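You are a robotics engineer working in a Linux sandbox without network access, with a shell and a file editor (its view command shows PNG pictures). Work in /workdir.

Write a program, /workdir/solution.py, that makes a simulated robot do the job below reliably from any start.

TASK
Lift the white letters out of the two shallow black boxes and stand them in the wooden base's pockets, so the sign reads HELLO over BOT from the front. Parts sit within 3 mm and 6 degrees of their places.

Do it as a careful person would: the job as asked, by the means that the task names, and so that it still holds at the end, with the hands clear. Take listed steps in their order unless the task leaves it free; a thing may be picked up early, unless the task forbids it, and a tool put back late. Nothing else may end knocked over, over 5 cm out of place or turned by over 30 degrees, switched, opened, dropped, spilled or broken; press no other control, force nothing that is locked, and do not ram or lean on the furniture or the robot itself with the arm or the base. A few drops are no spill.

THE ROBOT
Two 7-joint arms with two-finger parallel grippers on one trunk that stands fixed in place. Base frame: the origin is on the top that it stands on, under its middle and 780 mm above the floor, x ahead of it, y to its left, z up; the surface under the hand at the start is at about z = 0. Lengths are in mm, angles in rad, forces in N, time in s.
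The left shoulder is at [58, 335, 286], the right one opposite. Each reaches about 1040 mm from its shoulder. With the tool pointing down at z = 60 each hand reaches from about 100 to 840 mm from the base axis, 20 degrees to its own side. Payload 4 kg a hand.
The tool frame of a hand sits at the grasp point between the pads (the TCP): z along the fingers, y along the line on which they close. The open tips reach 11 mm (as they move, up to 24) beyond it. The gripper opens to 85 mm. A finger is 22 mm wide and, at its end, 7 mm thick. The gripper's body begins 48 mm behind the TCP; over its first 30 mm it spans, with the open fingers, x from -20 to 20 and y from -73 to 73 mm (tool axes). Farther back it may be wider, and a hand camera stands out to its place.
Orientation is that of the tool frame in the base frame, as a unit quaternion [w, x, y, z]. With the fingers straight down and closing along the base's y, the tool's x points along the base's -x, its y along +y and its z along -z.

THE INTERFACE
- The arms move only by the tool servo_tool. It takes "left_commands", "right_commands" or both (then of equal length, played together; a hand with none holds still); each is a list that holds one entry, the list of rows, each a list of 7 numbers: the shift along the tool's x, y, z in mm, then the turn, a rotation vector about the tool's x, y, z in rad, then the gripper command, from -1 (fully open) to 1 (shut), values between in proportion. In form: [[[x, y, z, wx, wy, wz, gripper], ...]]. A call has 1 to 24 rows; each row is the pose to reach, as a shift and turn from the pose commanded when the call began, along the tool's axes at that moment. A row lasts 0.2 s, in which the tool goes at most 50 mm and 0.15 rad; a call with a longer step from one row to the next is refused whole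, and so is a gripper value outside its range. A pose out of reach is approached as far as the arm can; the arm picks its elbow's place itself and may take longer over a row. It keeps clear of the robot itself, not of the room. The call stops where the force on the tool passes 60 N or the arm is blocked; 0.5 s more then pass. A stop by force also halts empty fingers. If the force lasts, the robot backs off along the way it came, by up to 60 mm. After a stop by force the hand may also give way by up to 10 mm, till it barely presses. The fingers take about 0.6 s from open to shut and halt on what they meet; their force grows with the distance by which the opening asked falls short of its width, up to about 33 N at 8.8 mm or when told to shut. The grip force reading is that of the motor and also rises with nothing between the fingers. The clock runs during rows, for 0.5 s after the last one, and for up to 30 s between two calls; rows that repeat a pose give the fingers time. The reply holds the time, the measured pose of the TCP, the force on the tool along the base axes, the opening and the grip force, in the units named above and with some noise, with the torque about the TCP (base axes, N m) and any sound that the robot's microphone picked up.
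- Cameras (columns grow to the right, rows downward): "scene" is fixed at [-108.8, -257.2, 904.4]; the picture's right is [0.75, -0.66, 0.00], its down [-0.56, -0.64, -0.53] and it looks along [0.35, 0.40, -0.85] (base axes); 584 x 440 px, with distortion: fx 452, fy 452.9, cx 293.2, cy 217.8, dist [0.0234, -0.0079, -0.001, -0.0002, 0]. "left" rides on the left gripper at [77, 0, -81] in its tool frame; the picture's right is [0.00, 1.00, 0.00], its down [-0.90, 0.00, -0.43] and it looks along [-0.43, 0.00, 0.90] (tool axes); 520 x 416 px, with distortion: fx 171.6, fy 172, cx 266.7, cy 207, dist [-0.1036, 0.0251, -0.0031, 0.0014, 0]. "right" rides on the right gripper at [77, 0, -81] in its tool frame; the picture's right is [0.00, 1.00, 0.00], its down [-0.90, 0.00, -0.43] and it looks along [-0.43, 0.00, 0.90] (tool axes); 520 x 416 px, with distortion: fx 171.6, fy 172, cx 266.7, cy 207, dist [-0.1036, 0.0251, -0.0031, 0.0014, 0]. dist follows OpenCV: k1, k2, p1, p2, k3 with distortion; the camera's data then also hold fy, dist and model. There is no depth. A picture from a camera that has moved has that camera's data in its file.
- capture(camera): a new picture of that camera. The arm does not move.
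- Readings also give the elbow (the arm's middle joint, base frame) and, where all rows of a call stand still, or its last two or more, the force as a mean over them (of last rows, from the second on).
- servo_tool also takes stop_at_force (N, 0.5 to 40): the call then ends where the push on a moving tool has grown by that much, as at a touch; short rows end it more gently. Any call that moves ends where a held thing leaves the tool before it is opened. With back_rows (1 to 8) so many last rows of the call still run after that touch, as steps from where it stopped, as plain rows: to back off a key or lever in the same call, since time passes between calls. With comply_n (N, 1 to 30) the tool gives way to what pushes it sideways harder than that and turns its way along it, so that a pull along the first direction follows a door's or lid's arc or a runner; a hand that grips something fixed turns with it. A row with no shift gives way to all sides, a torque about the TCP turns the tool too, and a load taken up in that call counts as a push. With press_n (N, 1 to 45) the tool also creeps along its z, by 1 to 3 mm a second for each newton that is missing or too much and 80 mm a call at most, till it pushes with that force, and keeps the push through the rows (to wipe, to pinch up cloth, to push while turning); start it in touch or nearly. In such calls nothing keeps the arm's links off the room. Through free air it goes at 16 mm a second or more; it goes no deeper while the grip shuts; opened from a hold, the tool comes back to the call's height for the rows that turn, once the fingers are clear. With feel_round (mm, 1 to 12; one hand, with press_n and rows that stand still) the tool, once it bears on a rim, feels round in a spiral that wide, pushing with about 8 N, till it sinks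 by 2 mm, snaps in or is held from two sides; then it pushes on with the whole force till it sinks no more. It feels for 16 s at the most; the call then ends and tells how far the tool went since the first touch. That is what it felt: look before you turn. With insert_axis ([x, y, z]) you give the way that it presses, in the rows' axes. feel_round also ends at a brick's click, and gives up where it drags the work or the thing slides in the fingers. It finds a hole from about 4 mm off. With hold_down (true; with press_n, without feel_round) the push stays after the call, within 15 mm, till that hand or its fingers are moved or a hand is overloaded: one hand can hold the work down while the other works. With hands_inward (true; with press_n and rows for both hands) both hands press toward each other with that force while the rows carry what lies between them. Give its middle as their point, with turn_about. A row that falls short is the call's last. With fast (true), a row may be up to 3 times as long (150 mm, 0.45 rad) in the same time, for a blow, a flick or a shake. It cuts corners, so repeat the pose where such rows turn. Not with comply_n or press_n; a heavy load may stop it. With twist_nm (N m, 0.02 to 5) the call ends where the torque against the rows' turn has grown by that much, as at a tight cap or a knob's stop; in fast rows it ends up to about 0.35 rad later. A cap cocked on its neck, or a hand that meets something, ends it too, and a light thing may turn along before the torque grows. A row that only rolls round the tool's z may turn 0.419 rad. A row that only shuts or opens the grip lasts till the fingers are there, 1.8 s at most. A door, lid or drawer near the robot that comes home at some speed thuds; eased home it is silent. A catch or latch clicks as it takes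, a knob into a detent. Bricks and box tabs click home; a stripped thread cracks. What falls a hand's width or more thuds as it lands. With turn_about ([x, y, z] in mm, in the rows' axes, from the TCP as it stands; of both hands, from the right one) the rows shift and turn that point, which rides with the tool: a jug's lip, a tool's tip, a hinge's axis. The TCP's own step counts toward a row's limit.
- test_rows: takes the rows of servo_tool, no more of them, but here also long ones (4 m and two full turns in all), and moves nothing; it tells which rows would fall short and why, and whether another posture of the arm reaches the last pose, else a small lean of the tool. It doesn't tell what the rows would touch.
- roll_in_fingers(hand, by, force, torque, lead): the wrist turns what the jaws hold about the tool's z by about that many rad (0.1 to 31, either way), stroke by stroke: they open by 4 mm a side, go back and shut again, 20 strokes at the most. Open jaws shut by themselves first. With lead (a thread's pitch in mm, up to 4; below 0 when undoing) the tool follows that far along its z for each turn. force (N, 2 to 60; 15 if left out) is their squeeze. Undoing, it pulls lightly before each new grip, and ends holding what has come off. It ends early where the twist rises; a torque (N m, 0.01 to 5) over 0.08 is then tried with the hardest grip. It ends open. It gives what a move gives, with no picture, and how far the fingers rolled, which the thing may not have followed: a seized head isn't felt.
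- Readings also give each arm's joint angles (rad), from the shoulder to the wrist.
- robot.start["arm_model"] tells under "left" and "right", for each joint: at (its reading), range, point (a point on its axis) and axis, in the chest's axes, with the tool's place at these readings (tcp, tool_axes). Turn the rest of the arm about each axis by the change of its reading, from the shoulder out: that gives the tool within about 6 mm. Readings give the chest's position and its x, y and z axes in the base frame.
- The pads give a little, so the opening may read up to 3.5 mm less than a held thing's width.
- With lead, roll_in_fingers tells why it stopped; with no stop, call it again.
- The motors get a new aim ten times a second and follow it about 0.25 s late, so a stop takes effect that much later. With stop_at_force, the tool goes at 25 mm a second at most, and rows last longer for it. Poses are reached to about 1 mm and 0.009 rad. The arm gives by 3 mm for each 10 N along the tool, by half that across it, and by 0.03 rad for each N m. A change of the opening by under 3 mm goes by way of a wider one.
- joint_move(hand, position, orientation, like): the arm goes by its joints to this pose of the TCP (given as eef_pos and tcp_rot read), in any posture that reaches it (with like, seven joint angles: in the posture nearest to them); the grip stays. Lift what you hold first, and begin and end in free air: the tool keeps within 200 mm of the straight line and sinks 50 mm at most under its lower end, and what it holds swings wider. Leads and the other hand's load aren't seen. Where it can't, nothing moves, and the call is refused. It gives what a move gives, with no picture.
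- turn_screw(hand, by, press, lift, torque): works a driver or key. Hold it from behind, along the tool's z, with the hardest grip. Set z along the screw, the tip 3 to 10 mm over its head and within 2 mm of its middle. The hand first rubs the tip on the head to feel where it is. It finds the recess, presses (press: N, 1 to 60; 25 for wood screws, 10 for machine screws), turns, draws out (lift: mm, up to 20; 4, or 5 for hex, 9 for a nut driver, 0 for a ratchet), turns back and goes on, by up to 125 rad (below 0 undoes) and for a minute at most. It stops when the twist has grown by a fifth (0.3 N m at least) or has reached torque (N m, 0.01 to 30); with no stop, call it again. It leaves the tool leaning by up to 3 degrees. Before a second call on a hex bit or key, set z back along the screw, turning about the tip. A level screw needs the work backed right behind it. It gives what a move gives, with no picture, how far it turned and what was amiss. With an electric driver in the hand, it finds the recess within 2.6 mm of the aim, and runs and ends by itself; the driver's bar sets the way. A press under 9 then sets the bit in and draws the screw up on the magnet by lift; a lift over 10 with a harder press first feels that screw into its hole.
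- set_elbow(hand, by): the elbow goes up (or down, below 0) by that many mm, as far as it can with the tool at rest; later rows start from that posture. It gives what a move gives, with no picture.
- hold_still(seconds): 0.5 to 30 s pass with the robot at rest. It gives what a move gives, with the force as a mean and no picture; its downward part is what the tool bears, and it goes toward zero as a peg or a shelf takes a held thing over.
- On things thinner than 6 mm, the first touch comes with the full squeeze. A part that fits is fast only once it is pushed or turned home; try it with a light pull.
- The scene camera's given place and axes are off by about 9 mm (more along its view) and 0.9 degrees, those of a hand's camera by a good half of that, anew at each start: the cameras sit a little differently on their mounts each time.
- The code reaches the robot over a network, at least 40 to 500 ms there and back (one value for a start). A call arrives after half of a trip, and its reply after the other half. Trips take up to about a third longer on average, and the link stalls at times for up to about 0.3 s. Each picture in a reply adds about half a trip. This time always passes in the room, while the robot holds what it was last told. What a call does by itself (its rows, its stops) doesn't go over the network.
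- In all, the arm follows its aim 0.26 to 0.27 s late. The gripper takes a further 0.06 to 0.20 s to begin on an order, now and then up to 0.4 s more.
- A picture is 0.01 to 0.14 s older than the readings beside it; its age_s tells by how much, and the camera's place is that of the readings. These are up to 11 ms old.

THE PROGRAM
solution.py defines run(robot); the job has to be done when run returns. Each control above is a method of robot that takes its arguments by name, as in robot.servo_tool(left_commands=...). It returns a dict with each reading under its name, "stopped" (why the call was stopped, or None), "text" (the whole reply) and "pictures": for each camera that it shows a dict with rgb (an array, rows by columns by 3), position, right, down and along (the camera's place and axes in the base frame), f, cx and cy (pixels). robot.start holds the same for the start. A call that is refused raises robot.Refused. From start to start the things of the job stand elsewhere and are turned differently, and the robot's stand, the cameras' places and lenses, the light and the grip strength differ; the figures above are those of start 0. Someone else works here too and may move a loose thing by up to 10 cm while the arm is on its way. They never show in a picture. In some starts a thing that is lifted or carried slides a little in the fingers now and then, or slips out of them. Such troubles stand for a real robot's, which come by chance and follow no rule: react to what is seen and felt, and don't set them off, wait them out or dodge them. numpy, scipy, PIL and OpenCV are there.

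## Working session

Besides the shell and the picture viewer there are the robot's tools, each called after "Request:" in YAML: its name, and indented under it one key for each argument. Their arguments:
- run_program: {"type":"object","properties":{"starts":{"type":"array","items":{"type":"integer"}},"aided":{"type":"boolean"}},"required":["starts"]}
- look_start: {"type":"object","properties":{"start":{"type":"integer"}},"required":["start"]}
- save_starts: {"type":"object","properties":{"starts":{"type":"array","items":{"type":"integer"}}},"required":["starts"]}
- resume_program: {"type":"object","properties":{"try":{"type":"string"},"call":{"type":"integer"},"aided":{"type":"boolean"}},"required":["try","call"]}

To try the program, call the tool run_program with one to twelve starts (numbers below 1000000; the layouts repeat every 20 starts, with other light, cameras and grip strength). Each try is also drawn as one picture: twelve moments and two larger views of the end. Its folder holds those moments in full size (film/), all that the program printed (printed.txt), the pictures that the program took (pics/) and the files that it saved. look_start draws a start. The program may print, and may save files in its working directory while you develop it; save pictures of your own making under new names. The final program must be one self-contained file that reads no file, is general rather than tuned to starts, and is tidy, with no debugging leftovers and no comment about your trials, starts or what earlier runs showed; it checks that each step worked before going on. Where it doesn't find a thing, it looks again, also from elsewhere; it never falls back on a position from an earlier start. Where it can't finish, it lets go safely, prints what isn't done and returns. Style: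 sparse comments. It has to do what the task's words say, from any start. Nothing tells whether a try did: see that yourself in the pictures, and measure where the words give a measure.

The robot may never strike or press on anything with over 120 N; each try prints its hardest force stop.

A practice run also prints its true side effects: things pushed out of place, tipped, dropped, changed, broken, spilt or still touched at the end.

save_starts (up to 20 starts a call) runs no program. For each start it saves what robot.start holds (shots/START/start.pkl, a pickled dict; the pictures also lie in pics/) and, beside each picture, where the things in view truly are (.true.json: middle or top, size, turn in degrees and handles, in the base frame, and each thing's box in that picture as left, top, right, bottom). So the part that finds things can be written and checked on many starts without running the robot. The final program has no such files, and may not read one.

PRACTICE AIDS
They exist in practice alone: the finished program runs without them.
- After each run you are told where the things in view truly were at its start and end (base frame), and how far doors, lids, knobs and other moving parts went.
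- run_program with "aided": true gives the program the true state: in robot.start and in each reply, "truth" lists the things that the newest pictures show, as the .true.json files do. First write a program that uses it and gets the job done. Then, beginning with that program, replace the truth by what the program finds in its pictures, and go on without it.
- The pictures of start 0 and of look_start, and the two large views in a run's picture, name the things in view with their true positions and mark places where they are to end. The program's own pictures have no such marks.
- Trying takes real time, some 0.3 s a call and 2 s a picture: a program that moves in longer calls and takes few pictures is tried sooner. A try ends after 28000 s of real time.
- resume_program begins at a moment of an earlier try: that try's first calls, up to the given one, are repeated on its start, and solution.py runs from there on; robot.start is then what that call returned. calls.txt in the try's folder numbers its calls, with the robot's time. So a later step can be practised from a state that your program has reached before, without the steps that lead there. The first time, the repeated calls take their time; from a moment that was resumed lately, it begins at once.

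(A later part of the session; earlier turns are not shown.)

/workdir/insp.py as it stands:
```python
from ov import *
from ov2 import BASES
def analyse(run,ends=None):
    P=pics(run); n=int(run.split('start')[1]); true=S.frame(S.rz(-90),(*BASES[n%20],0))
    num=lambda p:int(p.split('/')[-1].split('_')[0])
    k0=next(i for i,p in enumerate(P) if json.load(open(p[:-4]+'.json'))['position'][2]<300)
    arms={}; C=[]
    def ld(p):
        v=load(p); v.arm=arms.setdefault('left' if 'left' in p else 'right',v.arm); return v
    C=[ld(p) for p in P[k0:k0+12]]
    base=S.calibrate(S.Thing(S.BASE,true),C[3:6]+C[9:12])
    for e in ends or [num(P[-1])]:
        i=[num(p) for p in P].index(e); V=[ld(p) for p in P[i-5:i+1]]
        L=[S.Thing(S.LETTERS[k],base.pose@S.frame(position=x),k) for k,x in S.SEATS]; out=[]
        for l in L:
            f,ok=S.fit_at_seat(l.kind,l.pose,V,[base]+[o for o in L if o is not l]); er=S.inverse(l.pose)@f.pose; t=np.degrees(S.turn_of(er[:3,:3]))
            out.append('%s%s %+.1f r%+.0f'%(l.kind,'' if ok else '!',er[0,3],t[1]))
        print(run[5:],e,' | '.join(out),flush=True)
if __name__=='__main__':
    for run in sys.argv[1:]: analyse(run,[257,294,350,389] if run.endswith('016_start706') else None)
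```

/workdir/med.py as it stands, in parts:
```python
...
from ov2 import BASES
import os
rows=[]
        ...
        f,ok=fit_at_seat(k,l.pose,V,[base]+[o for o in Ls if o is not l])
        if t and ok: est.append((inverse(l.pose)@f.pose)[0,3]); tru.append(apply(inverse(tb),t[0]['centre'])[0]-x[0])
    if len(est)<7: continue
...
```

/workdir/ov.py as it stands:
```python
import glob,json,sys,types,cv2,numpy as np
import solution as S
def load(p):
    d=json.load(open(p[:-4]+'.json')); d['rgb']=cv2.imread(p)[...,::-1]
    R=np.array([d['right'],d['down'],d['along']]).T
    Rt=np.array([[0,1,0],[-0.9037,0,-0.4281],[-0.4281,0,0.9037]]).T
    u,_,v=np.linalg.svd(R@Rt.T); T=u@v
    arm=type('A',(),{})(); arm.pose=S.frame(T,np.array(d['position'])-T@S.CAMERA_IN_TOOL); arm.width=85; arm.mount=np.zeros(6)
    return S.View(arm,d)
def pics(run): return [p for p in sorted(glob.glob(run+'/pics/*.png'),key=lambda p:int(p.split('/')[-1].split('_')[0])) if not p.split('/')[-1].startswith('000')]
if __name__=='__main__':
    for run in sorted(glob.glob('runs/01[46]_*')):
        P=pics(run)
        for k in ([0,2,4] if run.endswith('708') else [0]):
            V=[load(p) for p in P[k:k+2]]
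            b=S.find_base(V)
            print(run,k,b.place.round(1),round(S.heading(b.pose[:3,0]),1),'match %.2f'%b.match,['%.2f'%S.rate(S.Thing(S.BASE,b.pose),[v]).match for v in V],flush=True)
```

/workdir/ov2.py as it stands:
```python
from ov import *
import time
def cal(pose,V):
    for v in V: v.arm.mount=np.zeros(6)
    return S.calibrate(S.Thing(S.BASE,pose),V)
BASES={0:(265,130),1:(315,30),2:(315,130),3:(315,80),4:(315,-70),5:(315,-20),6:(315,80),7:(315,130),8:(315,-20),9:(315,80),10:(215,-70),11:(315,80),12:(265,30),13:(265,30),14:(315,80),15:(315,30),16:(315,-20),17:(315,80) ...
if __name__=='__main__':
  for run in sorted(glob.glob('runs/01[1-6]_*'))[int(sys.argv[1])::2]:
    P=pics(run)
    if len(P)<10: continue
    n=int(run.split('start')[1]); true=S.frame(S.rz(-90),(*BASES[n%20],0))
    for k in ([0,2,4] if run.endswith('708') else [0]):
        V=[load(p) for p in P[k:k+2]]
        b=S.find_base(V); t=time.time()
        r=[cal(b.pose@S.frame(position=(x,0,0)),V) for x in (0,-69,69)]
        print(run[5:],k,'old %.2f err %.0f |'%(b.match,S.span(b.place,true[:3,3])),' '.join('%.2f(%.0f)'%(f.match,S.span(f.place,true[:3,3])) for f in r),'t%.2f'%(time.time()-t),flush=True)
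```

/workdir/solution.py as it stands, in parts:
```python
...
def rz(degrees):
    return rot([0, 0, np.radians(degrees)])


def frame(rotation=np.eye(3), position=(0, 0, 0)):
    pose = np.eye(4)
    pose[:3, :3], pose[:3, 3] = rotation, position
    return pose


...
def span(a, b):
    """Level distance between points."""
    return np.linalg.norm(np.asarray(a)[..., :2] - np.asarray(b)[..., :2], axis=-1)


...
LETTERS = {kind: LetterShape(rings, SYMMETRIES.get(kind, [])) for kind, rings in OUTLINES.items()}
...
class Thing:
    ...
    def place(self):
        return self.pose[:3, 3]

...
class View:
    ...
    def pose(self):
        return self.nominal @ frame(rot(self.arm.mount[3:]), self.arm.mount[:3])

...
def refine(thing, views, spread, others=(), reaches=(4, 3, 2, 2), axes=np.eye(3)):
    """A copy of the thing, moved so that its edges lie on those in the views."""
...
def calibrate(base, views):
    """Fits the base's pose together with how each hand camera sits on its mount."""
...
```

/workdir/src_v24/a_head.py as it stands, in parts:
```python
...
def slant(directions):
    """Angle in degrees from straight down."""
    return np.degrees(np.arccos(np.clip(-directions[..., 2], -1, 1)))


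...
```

```bash
cd /workdir && sed -e 's/^    T=\[t for l in G.*/&\n    base.pose=base.pose@frame(position=(float(sys.argv[1]),0,0)); nb=refine(base,V,FIXED_HEIGHT,Ls,(3,2,2))/' -e 's/est.append((inverse(l.pose)@f.pose)\[0,3\])/est.append(apply(inverse(nb.pose),f.place)[0]-x[0])/' -e 's/^import os/import os,sys/' med.py > med2.py; (python med2.py 0 > o0.txt 2>&1 & python med2.py 2 > o1.txt 2>&1; wait); cat o0.txt o1.txt
```

```text
median weight 0 rms 0.52 max 1.42 191
median weight 0.5 rms 0.45 max 1.20 191
median weight 1 rms 0.48 max 1.34 191
medians [-0.2  0.2  0.   0.2 -0.3  0.1  0.5  0.6 -0.  -0.2  0.  -0.8  0.6 -0.  -0.5  0.4 -0.3  0.7 -0.1 -1.2  0.3  0.  -0.3  0.1]
bias    [-0.5  0.5  0.1 -0.2 -0.1 -0.3  0.   0.2 -0.2  0.1  0.5 -0.9  0.2 -0.3 -0.5  0.4 -0.   0.4  0.  -0.7  0.2 -0.   0.2 -0.1]
median weight 0 rms 0.51 max 1.45 191
median weight 0.5 rms 0.45 max 1.18 191
median weight 1 rms 0.48 max 1.32 191
medians [-0.2  0.2  0.   0.2 -0.3  0.1  0.5  0.6 -0.  -0.2  0.  -0.9  0.6 -0.  -0.5  0.1 -0.3  0.7 -0.1 -1.2  0.3  0.  -0.3  0.1]
bias    [-0.5  0.4  0.1 -0.2 -0.2 -0.3  0.   0.2 -0.2  0.1  0.5 -0.9  0.2 -0.3 -0.5  0.2 -0.   0.4  0.  -0.7  0.2 -0.   0.2 -0.1]
```

```bash
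cd /workdir && md5sum solution.py solution_v24.py
```

```text
3578242825fe506447df8aa89abdc369  solution.py
3578242825fe506447df8aa89abdc369  solution_v24.py
```

Request:
run_program:
  starts: [830,831,832,833,834,835,836,837,838,839]

```text
start 830: the program ran to its end; ended at 681 s after 297 calls; force stops 0; side effects: none; picture: runs/026_start830/film.png
truly, at the start (base frame, mm): letter h middle [263.0, -472.0, 66.0], turned -95.0 degrees; letter e middle [206.0, 304.0, 66.0], turned -86.0 degrees; letter l middle [190.0, -357.0, 66.0], turned -117.0 degrees; letter l middle [282.0, 212.0, 66.0], turned -10.0 degrees; letter o middle [202.0, 201.0, 66.0], turned -86.0 degrees; letter b middle [202.0, -456.0, 66.0], turned 11.0 degrees; letter o middle [273.0, -387.0, 66.0], turned -9.0 degrees; letter t middle [283.0, 288.0, 66.0], turned -92.0 degrees; letter w middle [559.0, -484.0, 72.0], turned -101.0 degrees; letter a middle [540.0, -414.0, 72.0], turned -11.0 degrees; sign leaflet middle [450.0, 135.0, 133.0], turned -90.0 degrees; letter r middle [541.0, -354.0, 72.0], turned -101.0 degrees; small letter s middle [603.0, -430.0, 64.0], turned -14.0 degrees; capital letter s middle [592.0, -368.0, 72.0], turned -105.0 degrees; letter box middle [566.0, -433.0, 47.0], turned -102.0 degrees; letter m middle [461.0, -138.0, 30.0], turned -98.0 degrees
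truly, at the end (base frame, mm): letter h middle [254.0, 67.0, 100.0], turned 90.0 degrees; letter e middle [254.0, -2.0, 100.0], turned -90.0 degrees; letter l middle [254.0, -70.0, 100.0], turned -90.0 degrees; letter l middle [254.0, -138.0, 100.0], turned -90.0 degrees; letter o middle [171.0, -69.0, 46.0], turned -90.0 degrees; letter b middle [170.0, -2.0, 46.0], turned -90.0 degrees; letter o middle [255.0, -208.0, 100.0], turned 91.0 degrees; letter t middle [171.0, -138.0, 46.0], turned -90.0 degrees; shallow letter box middle [227.0, -424.0, 33.0], turned -97.0 degrees
Retrying: the L did not go into its pocket
The sign reads HELLO over BOT.

start 831: the program ran to its end; ended at 532 s after 215 calls; force stops 0; side effects: none; picture: runs/026_start831/film.png
truly, at the start (base frame, mm): letter h middle [345.0, -262.0, 66.0], turned 29.0 degrees; letter e middle [230.0, 424.0, 66.0], turned 106.0 degrees; letter l middle [254.0, -224.0, 66.0], turned -67.0 degrees; letter l middle [333.0, 363.0, 66.0], turned 17.0 degrees; letter o middle [254.0, 341.0, 66.0], turned -71.0 degrees; letter b middle [290.0, -302.0, 66.0], turned -64.0 degrees; letter o middle [313.0, -191.0, 66.0], turned -100.0 degrees; letter t middle [309.0, 446.0, 66.0], turned -77.0 degrees; letter a middle [640.0, -264.0, 72.0], turned -11.0 degrees; letter w middle [659.0, -334.0, 72.0], turned -101.0 degrees; letter r middle [641.0, -204.0, 72.0], turned -101.0 degrees; sign leaflet middle [550.0, 285.0, 133.0], turned -90.0 degrees; small letter s middle [703.0, -280.0, 64.0], turned -14.0 degrees; capital letter s middle [692.0, -218.0, 72.0], turned -105.0 degrees; stepped sign base middle [315.0, 80.0, 39.0], turned -90.0 degrees; letter box middle [666.0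, -283.0, 47.0], turned -102.0 degrees
truly, at the end (base frame, mm): letter h middle [356.0, 217.0, 100.0], turned 90.0 degrees; letter e middle [356.0, 148.0, 100.0], turned -90.0 degrees; letter l middle [356.0, 81.0, 100.0], turned -90.0 degrees; letter l middle [356.0, 10.0, 100.0], turned -90.0 degrees; letter o middle [272.0, 82.0, 46.0], turned -91.0 degrees; letter b middle [273.0, 149.0, 46.0], turned -90.0 degrees; letter o middle [356.0, -57.0, 100.0], turned -90.0 degrees; letter t middle [273.0, 10.0, 46.0], turned 90.0 degrees; shallow letter box middle [282.0, 394.0, 33.0], turned -74.0 degrees
The sign reads HELLO over BOT.

start 832: the program ran to its end; ended at 506 s after 226 calls; force stops 0; side effects: none; picture: runs/026_start832/film.png
truly, at the start (base frame, mm): letter h middle [318.0, -318.0, 66.0], turned -87.0 degrees; letter e middle [208.0, 387.0, 66.0], turned 112.0 degrees; letter l middle [234.0, -235.0, 66.0], turned -91.0 degrees; letter l middle [326.0, 340.0, 66.0], turned -55.0 degrees; letter o middle [260.0, 311.0, 66.0], turned -112.0 degrees; letter b middle [240.0, -335.0, 66.0], turned -140.0 degrees; letter o middle [316.0, -233.0, 66.0], turned -1.0 degrees; letter t middle [284.0, 417.0, 66.0], turned -71.0 degrees; shallow letter box middle [276.0, -277.0, 33.0], turned -89.0 degrees; letter m middle [511.0, -38.0, 30.0], turned -98.0 degrees; letter r middle [591.0, -254.0, 72.0], turned -101.0 degrees; letter a middle [590.0, -314.0, 72.0], turned -11.0 degrees; sign leaflet middle [500.0, 235.0, 133.0], turned -90.0 degrees; stepped sign base middle [265.0, 30.0, 39.0], turned -90.0 degrees; letter w middle [609.0, -384.0, 72.0], turned -101.0 degrees; capital letter s middle [642.0,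 -268.0, 72.0], turned -105.0 degrees
truly, at the end (base frame, mm): letter h middle [306.0, 168.0, 100.0], turned -90.0 degrees; letter e middle [306.0, 99.0, 100.0], turned -90.0 degrees; letter l middle [307.0, -39.0, 100.0], turned -90.0 degrees; letter l middle [306.0, 31.0, 100.0], turned -90.0 degrees; letter o middle [306.0, -109.0, 100.0], turned 90.0 degrees; letter b middle [222.0, 97.0, 46.0], turned -90.0 degrees; letter o middle [221.0, 30.0, 46.0], turned 90.0 degrees; letter t middle [222.0, -39.0, 46.0], turned 90.0 degrees; shallow letter box middle [262.0, 362.0, 33.0], turned -68.0 degrees
Retrying: the B is not where it was seen
The sign reads HELLO over BOT.

start 833: the program ran to its end; ended at 568 s after 235 calls; force stops 0; side effects: none; picture: runs/026_start833/film.png
truly, at the start (base frame, mm): letter h middle [294.0, -333.0, 66.0], turned -81.0 degrees; letter e middle [264.0, 402.0, 66.0], turned -135.0 degrees; letter l middle [203.0, -258.0, 66.0], turned -85.0 degrees; letter l middle [307.0, 291.0, 66.0], turned -11.0 degrees; letter o middle [227.0, 326.0, 66.0], turned -87.0 degrees; letter b middle [213.0, -343.0, 66.0], turned -82.0 degrees; letter o middle [284.0, -248.0, 66.0], turned 5.0 degrees; letter t middle [325.0, 375.0, 66.0], turned -105.0 degrees; letter m middle [511.0, -38.0, 30.0], turned -98.0 degrees; letter w middle [609.0, -384.0, 72.0], turned -101.0 degrees; sign leaflet middle [500.0, 235.0, 133.0], turned -90.0 degrees; stepped sign base middle [265.0, 30.0, 39.0], turned -90.0 degrees; letter a middle [590.0, -314.0, 72.0], turned -11.0 degrees; letter r middle [591.0, -254.0, 72.0], turned -101.0 degrees; small letter s middle [653.0, -330.0, 64.0], turned -14.0 degrees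; letter box middle [616.0, -333.0, 47.0], turned -102.0 degrees
truly, at the end (base frame, mm): letter h middle [307.0, 167.0, 100.0], turned 90.0 degrees; letter e middle [307.0, 100.0, 100.0], turned -90.0 degrees; letter l middle [305.0, 29.0, 100.0], turned -90.0 degrees; letter l middle [306.0, -40.0, 100.0], turned -91.0 degrees; letter o middle [305.0, -109.0, 100.0], turned 90.0 degrees; letter b middle [223.0, 100.0, 46.0], turned -90.0 degrees; letter o middle [222.0, 30.0, 46.0], turned 89.0 degrees; letter t middle [221.0, -39.0, 46.0], turned 89.0 degrees; shallow letter box middle [276.0, 342.0, 33.0], turned -102.0 degrees
The sign reads HELLO over BOT.

start 834: the program ran to its end; ended at 648 s after 311 calls; force stops 0; side effects: none; picture: runs/026_start834/film.png
truly, at the start (base frame, mm): letter h middle [379.0, -306.0, 66.0], turned -81.0 degrees; letter e middle [235.0, 442.0, 66.0], turned 80.0 degrees; letter l middle [290.0, -216.0, 66.0], turned -82.0 degrees; letter l middle [300.0, 343.0, 66.0], turned -9.0 degrees; letter o middle [207.0, 358.0, 66.0], turned -76.0 degrees; letter b middle [293.0, -304.0, 66.0], turned -46.0 degrees; letter o middle [368.0, -221.0, 66.0], turned 5.0 degrees; letter t middle [315.0, 427.0, 66.0], turned -103.0 degrees; letter a middle [640.0, -264.0, 72.0], turned -11.0 degrees; letter r middle [641.0, -204.0, 72.0], turned -101.0 degrees; stepped sign base middle [315.0, 80.0, 39.0], turned -90.0 degrees; sign leaflet middle [550.0, 285.0, 133.0], turned -90.0 degrees; letter w middle [659.0, -334.0, 72.0], turned -101.0 degrees; letter m middle [561.0, 12.0, 30.0], turned -98.0 degrees; shallow letter box middle [333.0, -268.0, 33.0], turned -83.0 degrees; capital letter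 s middle [692.0, -218.0, 72.0], turned -105.0 degrees
truly, at the end (base frame, mm): letter h middle [357.0, 217.0, 100.0], turned 90.0 degrees; letter e middle [357.0, 148.0, 100.0], turned -90.0 degrees; letter l middle [356.0, 10.0, 100.0], turned -90.0 degrees; letter l middle [356.0, 80.0, 100.0], turned -91.0 degrees; letter o middle [356.0, -59.0, 100.0], turned 90.0 degrees; letter b middle [273.0, 148.0, 46.0], turned -90.0 degrees; letter o middle [273.0, 79.0, 46.0], turned 90.0 degrees; letter t middle [273.0, 11.0, 46.0], turned 90.0 degrees; shallow letter box middle [267.0, 392.0, 33.0], turned -100.0 degrees
The sign reads HELLO over BOT.

start 835: the program ran to its end; ended at 876 s after 369 calls; force stops 0; side effects: none; picture: runs/026_start835/film.png
truly, at the start (base frame, mm): letter h middle [349.0, -328.0, 66.0], turned -81.0 degrees; letter e middle [241.0, 415.0, 66.0], turned 86.0 degrees; letter l middle [257.0, -252.0, 66.0], turned -85.0 degrees; letter l middle [300.0, 298.0, 66.0], turned -19.0 degrees; letter o middle [223.0, 326.0, 66.0], turned -107.0 degrees; letter b middle [279.0, -329.0, 66.0], turned -154.0 degrees; letter o middle [326.0, -246.0, 66.0], turned 122.0 degrees; letter t middle [329.0, 409.0, 66.0], turned -95.0 degrees; letter w middle [659.0, -384.0, 72.0], turned -101.0 degrees; letter a middle [640.0, -314.0, 72.0], turned -11.0 degrees; small letter s middle [703.0, -330.0, 64.0], turned -14.0 degrees; letter box middle [666.0, -333.0, 47.0], turned -102.0 degrees; letter r middle [641.0, -254.0, 72.0], turned -101.0 degrees; sign leaflet middle [550.0, 235.0, 133.0], turned -90.0 degrees; stepped sign base middle [315.0, 30.0, 39.0], turned -90.0 degrees; letter m middle [561.0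, -38.0, 30.0], turned -98.0 degrees
truly, at the end (base frame, mm): letter h middle [357.0, 167.0, 100.0], turned -90.0 degrees; letter e middle [356.0, 98.0, 100.0], turned -91.0 degrees; letter l middle [356.0, -40.0, 100.0], turned -90.0 degrees; letter l middle [357.0, 30.0, 100.0], turned -90.0 degrees; letter o middle [355.0, -109.0, 100.0], turned -91.0 degrees; letter b middle [273.0, 98.0, 46.0], turned -90.0 degrees; letter o middle [273.0, 29.0, 46.0], turned -90.0 degrees; letter t middle [273.0, -40.0, 46.0], turned 90.0 degrees; shallow letter box middle [276.0, 353.0, 33.0], turned -110.0 degrees
Retrying: the H did not go into its pocket
The sign reads HELLO over BOT.

start 836: the program ran to its end; ended at 632 s after 273 calls; force stops 0; side effects: none; picture: runs/026_start836/film.png
truly, at the start (base frame, mm): letter h middle [320.0, -395.0, 66.0], turned -109.0 degrees; letter e middle [264.0, 342.0, 66.0], turned 101.0 degrees; letter l middle [265.0, -269.0, 66.0], turned 134.0 degrees; letter l middle [360.0, 273.0, 66.0], turned 12.0 degrees; letter o middle [279.0, 257.0, 66.0], turned -76.0 degrees; letter b middle [244.0, -365.0, 66.0], turned -110.0 degrees; letter o middle [351.0, -315.0, 66.0], turned -23.0 degrees; letter t middle [344.0, 357.0, 66.0], turned -82.0 degrees; letter m middle [561.0, -88.0, 30.0], turned -98.0 degrees; sign leaflet middle [550.0, 185.0, 133.0], turned -90.0 degrees; shallow letter box middle [298.0, -340.0, 33.0], turned -111.0 degrees; stepped sign base middle [315.0, -20.0, 39.0], turned -90.0 degrees; letter r middle [641.0, -304.0, 72.0], turned -101.0 degrees; letter w middle [659.0, -434.0, 72.0], turned -101.0 degrees; letter a middle [640.0, -364.0, 72.0], turned -11.0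 degrees; capital letter s middle [692.0, -318.0, 72.0], turned -105.0 degrees
truly, at the end (base frame, mm): letter h middle [357.0, 119.0, 100.0], turned 90.0 degrees; letter e middle [357.0, 49.0, 100.0], turned -90.0 degrees; letter l middle [357.0, -89.0, 100.0], turned -90.0 degrees; letter l middle [357.0, -20.0, 100.0], turned -90.0 degrees; letter o middle [273.0, -19.0, 46.0], turned -90.0 degrees; letter b middle [272.0, 49.0, 46.0], turned -90.0 degrees; letter o middle [355.0, -157.0, 100.0], turned 90.0 degrees; letter t middle [273.0, -89.0, 46.0], turned -90.0 degrees
Retrying: the O does not stand as it should
Retrying: the T does not stand as it should
The sign reads HELLO over BOT.

start 837: the program ran to its end; ended at 662 s after 305 calls; force stops 0; side effects: none; picture: runs/026_start837/film.png
truly, at the start (base frame, mm): letter h middle [316.0, -271.0, 66.0], turned 34.0 degrees; letter e middle [188.0, 415.0, 66.0], turned -169.0 degrees; letter l middle [245.0, -211.0, 66.0], turned -86.0 degrees; letter l middle [295.0, 378.0, 66.0], turned 16.0 degrees; letter o middle [216.0, 357.0, 66.0], turned -72.0 degrees; letter b middle [254.0, -297.0, 66.0], turned -83.0 degrees; letter o middle [327.0, -203.0, 66.0], turned 4.0 degrees; letter t middle [273.0, 461.0, 66.0], turned -78.0 degrees; letter a middle [640.0, -264.0, 72.0], turned -11.0 degrees; letter r middle [641.0, -204.0, 72.0], turned -101.0 degrees; letter w middle [659.0, -334.0, 72.0], turned -101.0 degrees; capital letter s middle [692.0, -218.0, 72.0], turned -105.0 degrees; small letter s middle [703.0, -280.0, 64.0], turned -14.0 degrees; stepped sign base middle [315.0, 80.0, 39.0], turned -90.0 degrees; letter m middle [561.0, 12.0, 30.0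], turned -98.0 degrees; letter box middle [666.0, -283.0, 47.0], turned -102.0 degrees
truly, at the end (base frame, mm): letter h middle [355.0, 218.0, 100.0], turned 90.0 degrees; letter e middle [355.0, 150.0, 100.0], turned -90.0 degrees; letter l middle [356.0, 80.0, 100.0], turned -89.0 degrees; letter l middle [357.0, 10.0, 100.0], turned -90.0 degrees; letter o middle [273.0, 80.0, 46.0], turned -90.0 degrees; letter b middle [272.0, 149.0, 46.0], turned -90.0 degrees; letter o middle [357.0, -58.0, 100.0], turned 90.0 degrees; letter t middle [273.0, 10.0, 46.0], turned 90.0 degrees; shallow letter box middle [244.0, 409.0, 33.0], turned -75.0 degrees
Retrying: the L is not where it was seen
Retrying: the H did not go into its pocket
The sign reads HELLO over BOT.

start 838: the program ran to its end; ended at 488 s after 221 calls; force stops 0; side effects: none; picture: runs/026_start838/film.png
truly, at the start (base frame, mm): letter h middle [272.0, -347.0, 66.0], turned 164.0 degrees; letter e middle [272.0, 379.0, 66.0], turned 103.0 degrees; letter l middle [231.0, -246.0, 66.0], turned -144.0 degrees; letter l middle [365.0, 322.0, 66.0], turned -129.0 degrees; letter o middle [292.0, 295.0, 66.0], turned -74.0 degrees; letter b middle [207.0, -326.0, 66.0], turned -115.0 degrees; letter o middle [296.0, -274.0, 66.0], turned -80.0 degrees; letter t middle [352.0, 397.0, 66.0], turned -80.0 degrees; letter w middle [659.0, -384.0, 72.0], turned -101.0 degrees; letter a middle [640.0, -314.0, 72.0], turned -11.0 degrees; letter m middle [561.0, -38.0, 30.0], turned -98.0 degrees; stepped sign base middle [315.0, 30.0, 39.0], turned -90.0 degrees; sign leaflet middle [550.0, 235.0, 133.0], turned -90.0 degrees; small letter s middle [703.0, -330.0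, 64.0], turned -14.0 degrees; letter box middle [666.0, -333.0, 47.0], turned -102.0 degrees; letter r middle [641.0, -254.0, 72.0], turned -101.0 degrees
truly, at the end (base frame, mm): letter h middle [356.0, 169.0, 100.0], turned -90.0 degrees; letter e middle [356.0, 98.0, 100.0], turned -90.0 degrees; letter l middle [356.0, -39.0, 100.0], turned -90.0 degrees; letter l middle [356.0, 29.0, 100.0], turned -90.0 degrees; letter o middle [272.0, 29.0, 46.0], turned -90.0 degrees; letter b middle [273.0, 98.0, 46.0], turned -90.0 degrees; letter o middle [355.0, -108.0, 100.0], turned -90.0 degrees; letter t middle [272.0, -38.0, 46.0], turned -90.0 degrees
The sign reads HELLO over BOT.

start 839: the program ran to its end; ended at 466 s after 212 calls; force stops 0; side effects: none; picture: runs/026_start839/film.png
truly, at the start (base frame, mm): letter h middle [373.0, -432.0, 66.0], turned -96.0 degrees; letter e middle [211.0, 295.0, 66.0], turned 91.0 degrees; letter l middle [273.0, -394.0, 66.0], turned -74.0 degrees; letter l middle [294.0, 210.0, 66.0], turned 2.0 degrees; letter o middle [212.0, 209.0, 66.0], turned -86.0 degrees; letter b middle [293.0, -456.0, 66.0], turned -14.0 degrees; letter o middle [351.0, -368.0, 66.0], turned 16.0 degrees; letter t middle [274.0, 271.0, 66.0], turned 164.0 degrees; shallow letter box middle [325.0, -422.0, 33.0], turned -72.0 degrees; letter w middle [659.0, -484.0, 72.0], turned -101.0 degrees; letter a middle [640.0, -414.0, 72.0], turned -11.0 degrees; sign leaflet middle [550.0, 135.0, 133.0], turned -90.0 degrees; letter r middle [641.0, -354.0, 72.0], turned -101.0 degrees; letter box middle [666.0, -433.0, 47.0], turned -102.0 degrees; stepped sign base middle [315.0, -70.0, 39.0], turned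 -90.0 degrees; small letter s middle [703.0, -430.0, 64.0], turned -14.0 degrees
truly, at the end (base frame, mm): letter h middle [356.0, 67.0, 100.0], turned 90.0 degrees; letter e middle [356.0, -1.0, 100.0], turned -89.0 degrees; letter l middle [355.0, -70.0, 100.0], turned -90.0 degrees; letter l middle [356.0, -138.0, 100.0], turned -91.0 degrees; letter o middle [272.0, -71.0, 46.0], turned -90.0 degrees; letter b middle [271.0, -1.0, 46.0], turned -90.0 degrees; letter o middle [356.0, -207.0, 100.0], turned 90.0 degrees; letter t middle [271.0, -138.0, 46.0], turned 90.0 degrees
The sign reads HELLO over BOT.
```

```bash
cd /workdir && md5sum solution.py runs/026_start830/solution.py; (python insp.py runs/026_start83[0-4] > o0.txt 2>&1 & python insp.py runs/026_start83[5-9] > o1.txt 2>&1; wait); cat o0.txt o1.txt | cut -c5-170; python - <<'E'
from ov import *
from ov2 import BASES
run='runs/026_start830'; P=pics(run); arms={}
def ld(p):
    v=load(p); v.arm=arms.setdefault('left' if 'left' in p else 'right',v.arm); return v
C=[ld(p) for p in P[2:14]]
b=S.calibrate(S.Thing(S.BASE,S.frame(S.rz(-90),(*BASES[10],0))),C[3:6]+C[9:12])
L=[S.Thing(S.LETTERS[k],b.pose@S.frame(position=x),k) for k,x in S.SEATS]
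e=S.refine(b,[ld(p) for p in P[-6:]],S.FIXED_HEIGHT,L,(4,3,2,2))
print('830 base at survey',b.place.round(1),'at the end',e.place.round(1))
for n in (830,835,837):
    P=pics('runs/026_start%d'%n); pos=[np.array(json.load(open(p[:-4]+'.json'))['position']) for p in P]
    i=max(range(14,len(P)-8),key=lambda i:sum(S.span(pos[i],q)<22 for q in pos[i:i+9]))
    print(n,'; '.join('%s %s'%(p.split('/')[-1][:3],np.int32(q).tolist()) for p,q in zip(P[i-1:i+10],pos[i-1:i+10])))
    ims=[]
    for k in (i-1,i,i+1,i+2,i+7):
        im=cv2.resize(cv2.imread(P[k])[90:330,150:390],(290,290)); cv2.putText(im,'%d %s'%(n,P[k].split('/')[-1][:-4]),(4,20),0,.6,(0,255,255),2); ims.append(im)
    arms.setdefault('rows',[]).append(np.hstack(ims))
cv2.imwrite('pocket.png',np.vstack(arms['rows']))
E
```

```text
3578242825fe506447df8aa89abdc369  solution.py
3578242825fe506447df8aa89abdc369  runs/026_start830/solution.py
start830 332 H +0.4 r+1 | E +1.0 r+0 | L +0.9 r+0 | L -0.3 r-0 | O +1.4 r+0 | B +0.7 r-0 | O -0.7 r-2 | T -0.3 r-1
start831 247 H +0.5 r+0 | E +1.1 r-0 | L -0.3 r-0 | L +1.2 r-1 | O -0.7 r+0 | B +0.2 r+0 | O -1.4 r+0 | T +1.4 r-1
start832 257 H -0.2 r+0 | E -0.0 r+0 | L -0.8 r-1 | L +0.4 r-1 | O +1.6 r+1 | B +1.4 r+1 | O -0.5 r+1 | T +0.3 r-1
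start833 269 H -0.5 r-0 | E -1.5 r-0 | L -0.2 r-1 | L +0.2 r-1 | O +1.3 r+1 | B -1.6 r+1 | O -0.5 r+1 | T -0.0 r-1
start834 347 H +1.0 r+0 | E +0.7 r+1 | L +0.0 r-0 | L +1.1 r-0 | O +0.8 r-2 | B +0.3 r+0 | O +0.8 r-1 | T +0.5 r-0
start835 411 H +0.2 r+0 | E -0.1 r+0 | L -0.5 r-1 | L +0.6 r-1 | O +1.0 r-1 | B +0.3 r+1 | O +0.6 r+2 | T +1.0 r-1
start836 307 H -0.9 r+1 | E -0.2 r+1 | L +0.4 r-0 | L +0.3 r-1 | O -1.1 r+2 | B -0.9 r-0 | O -1.9 r-1 | T +0.5 r-1
start837 340 H -0.2 r+1 | E -0.6 r+1 | L +0.4 r+0 | L +1.2 r-1 | O +0.1 r+2 | B -1.0 r+1 | O -1.0 r+1 | T +0.4 r-0
start838 250 H -1.2 r-0 | E +0.2 r+0 | L +0.3 r-0 | L -0.6 r-1 | O -0.3 r+1 | B +0.2 r+0 | O +0.6 r+1 | T -0.3 r-1
start839 242 H +0.0 r+0 | E -0.2 r+0 | L -0.5 r-0 | L -0.6 r-0 | O -1.3 r-1 | B -0.5 r+0 | O +0.5 r-0 | T -0.7 r-1
830 base at survey [215.  -69.8  -0. ] at the end [211.4 -69.8  -0. ]
830 218 [192, -357, 344]; 221 [259, -63, 276]; 225 [258, -62, 245]; 227 [258, -63, 263]; 233 [256, -65, 245]; 235 [252, -66, 264]; 238 [258, -65, 252]; 240 [259, -65, 273]; 246 [258, -67, 245]; 248 [258, -68, 263]; 258 [243, 238, 211]
835 183 [336, -237, 287]; 187 [359, 269, 212]; 189 [359, 269, 198]; 191 [359, 269, 219]; 193 [359, 267, 200]; 195 [359, 267, 223]; 197 [360, 271, 197]; 199 [361, 271, 219]; 202 [360, 271, 197]; 204 [361, 270, 219]; 210 [408, -291, 166]
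837 192 [369, -236, 288]; 195 [357, 286, 243]; 197 [358, 286, 225]; 199 [358, 286, 246]; 201 [358, 286, 225]; 203 [357, 286, 247]; 205 [358, 287, 232]; 208 [358, 287, 254]; 210 [358, 285, 225]; 212 [357, 286, 246]; 217 [394, -209, 191]
```

View /workdir/pocket.png

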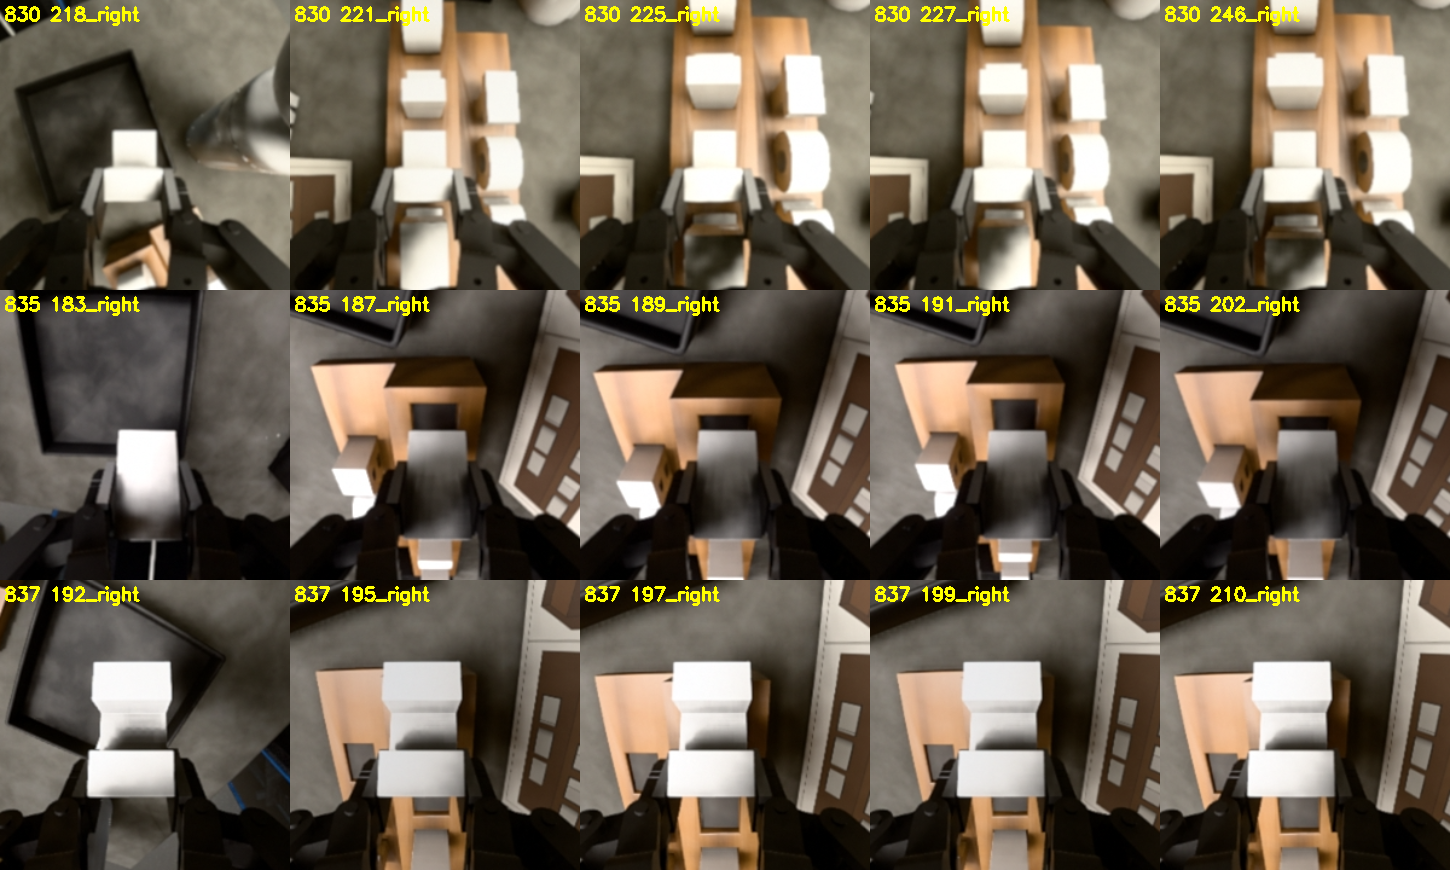

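```bash
cd /workdir && python - <<'E'
from ov import *
rows=[]
for n,first in ((830,221),(835,187),(837,195)):
    P=pics('runs/026_start%d'%n); num=[int(p.split('/')[-1][:3]) for p in P]; i=num.index(first)
    ims=[]
    for k in (i-2,i-1,i):
        v=load(P[k]); print(n,num[k],'tcp',v.tool[:3,3].round(),'slant %.0f'%S.slant(v.tool[:3,2]),end=' | ')
        im=cv2.resize(cv2.imread(P[k])[130:330,165:365],(300,300)); cv2.putText(im,'%d %d'%(n,num[k]),(4,20),0,.6,(0,255,255),2); ims.append(im)
    v=load(P[i+1]); print('stop tcp',v.tool[:3,3].round())
    rows.append(np.hstack(ims))
cv2.imwrite('slide.png',np.vstack(rows))
E
```

```text
830 214 tcp [ 202. -335.  102.] slant 31 | 830 218 tcp [ 202. -335.  235.] slant 31 | 830 221 tcp [256. -43. 166.] slant 33 | stop tcp [257. -42. 136.]
835 180 tcp [ 347. -315.   73.] slant 0 | 835 183 tcp [ 347. -314.  207.] slant 0 | 835 187 tcp [358. 178. 147.] slant 11 | stop tcp [358. 179. 133.]
837 188 tcp [ 305. -279.   74.] slant 0 | 837 192 tcp [ 306. -280.  208.] slant 0 | 837 195 tcp [355. 217. 156.] slant 5 | stop tcp [356. 217. 137.]
```

View /workdir/slide.png

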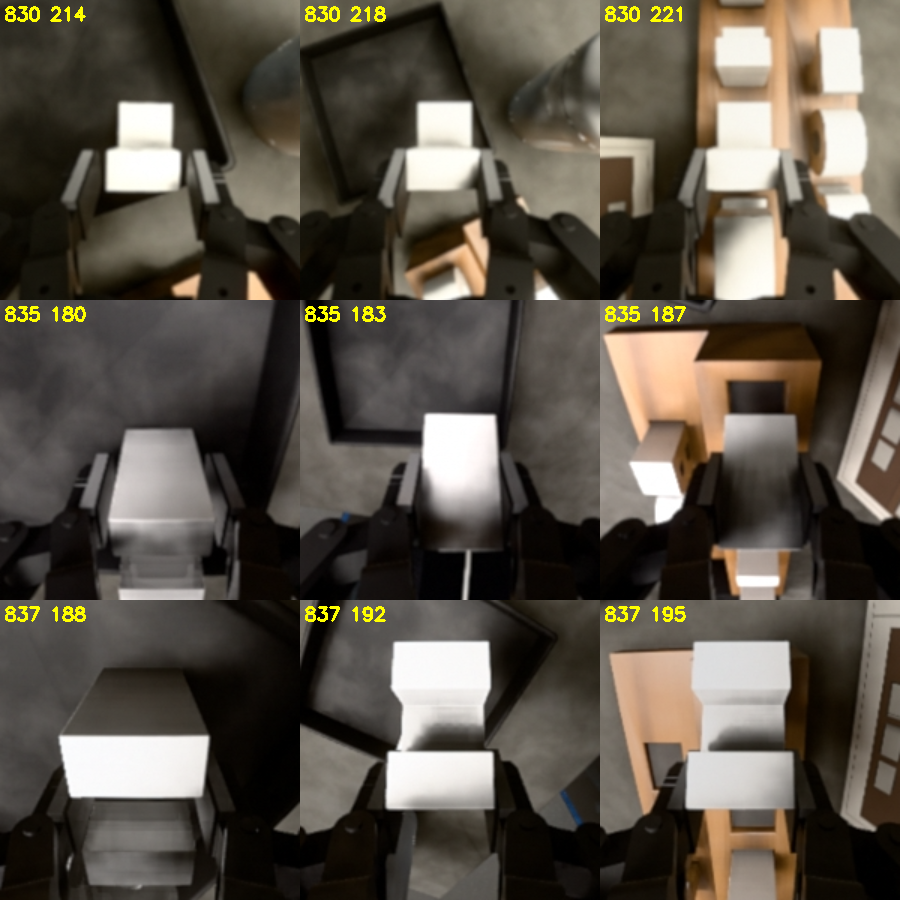

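```bash
cd /workdir && md5sum solution.py solution_v24.py && python3 -c "import ast;ast.parse(open('solution.py').read());print('parses')" && wc -l solution.py && grep -nE "open\(|pickle|truth|imread|imwrite|np\.load|np\.save" solution.py; echo "grep done"
```

```text
3578242825fe506447df8aa89abdc369  solution.py
3578242825fe506447df8aa89abdc369  solution_v24.py
parses
1520 solution.py
grep done
```

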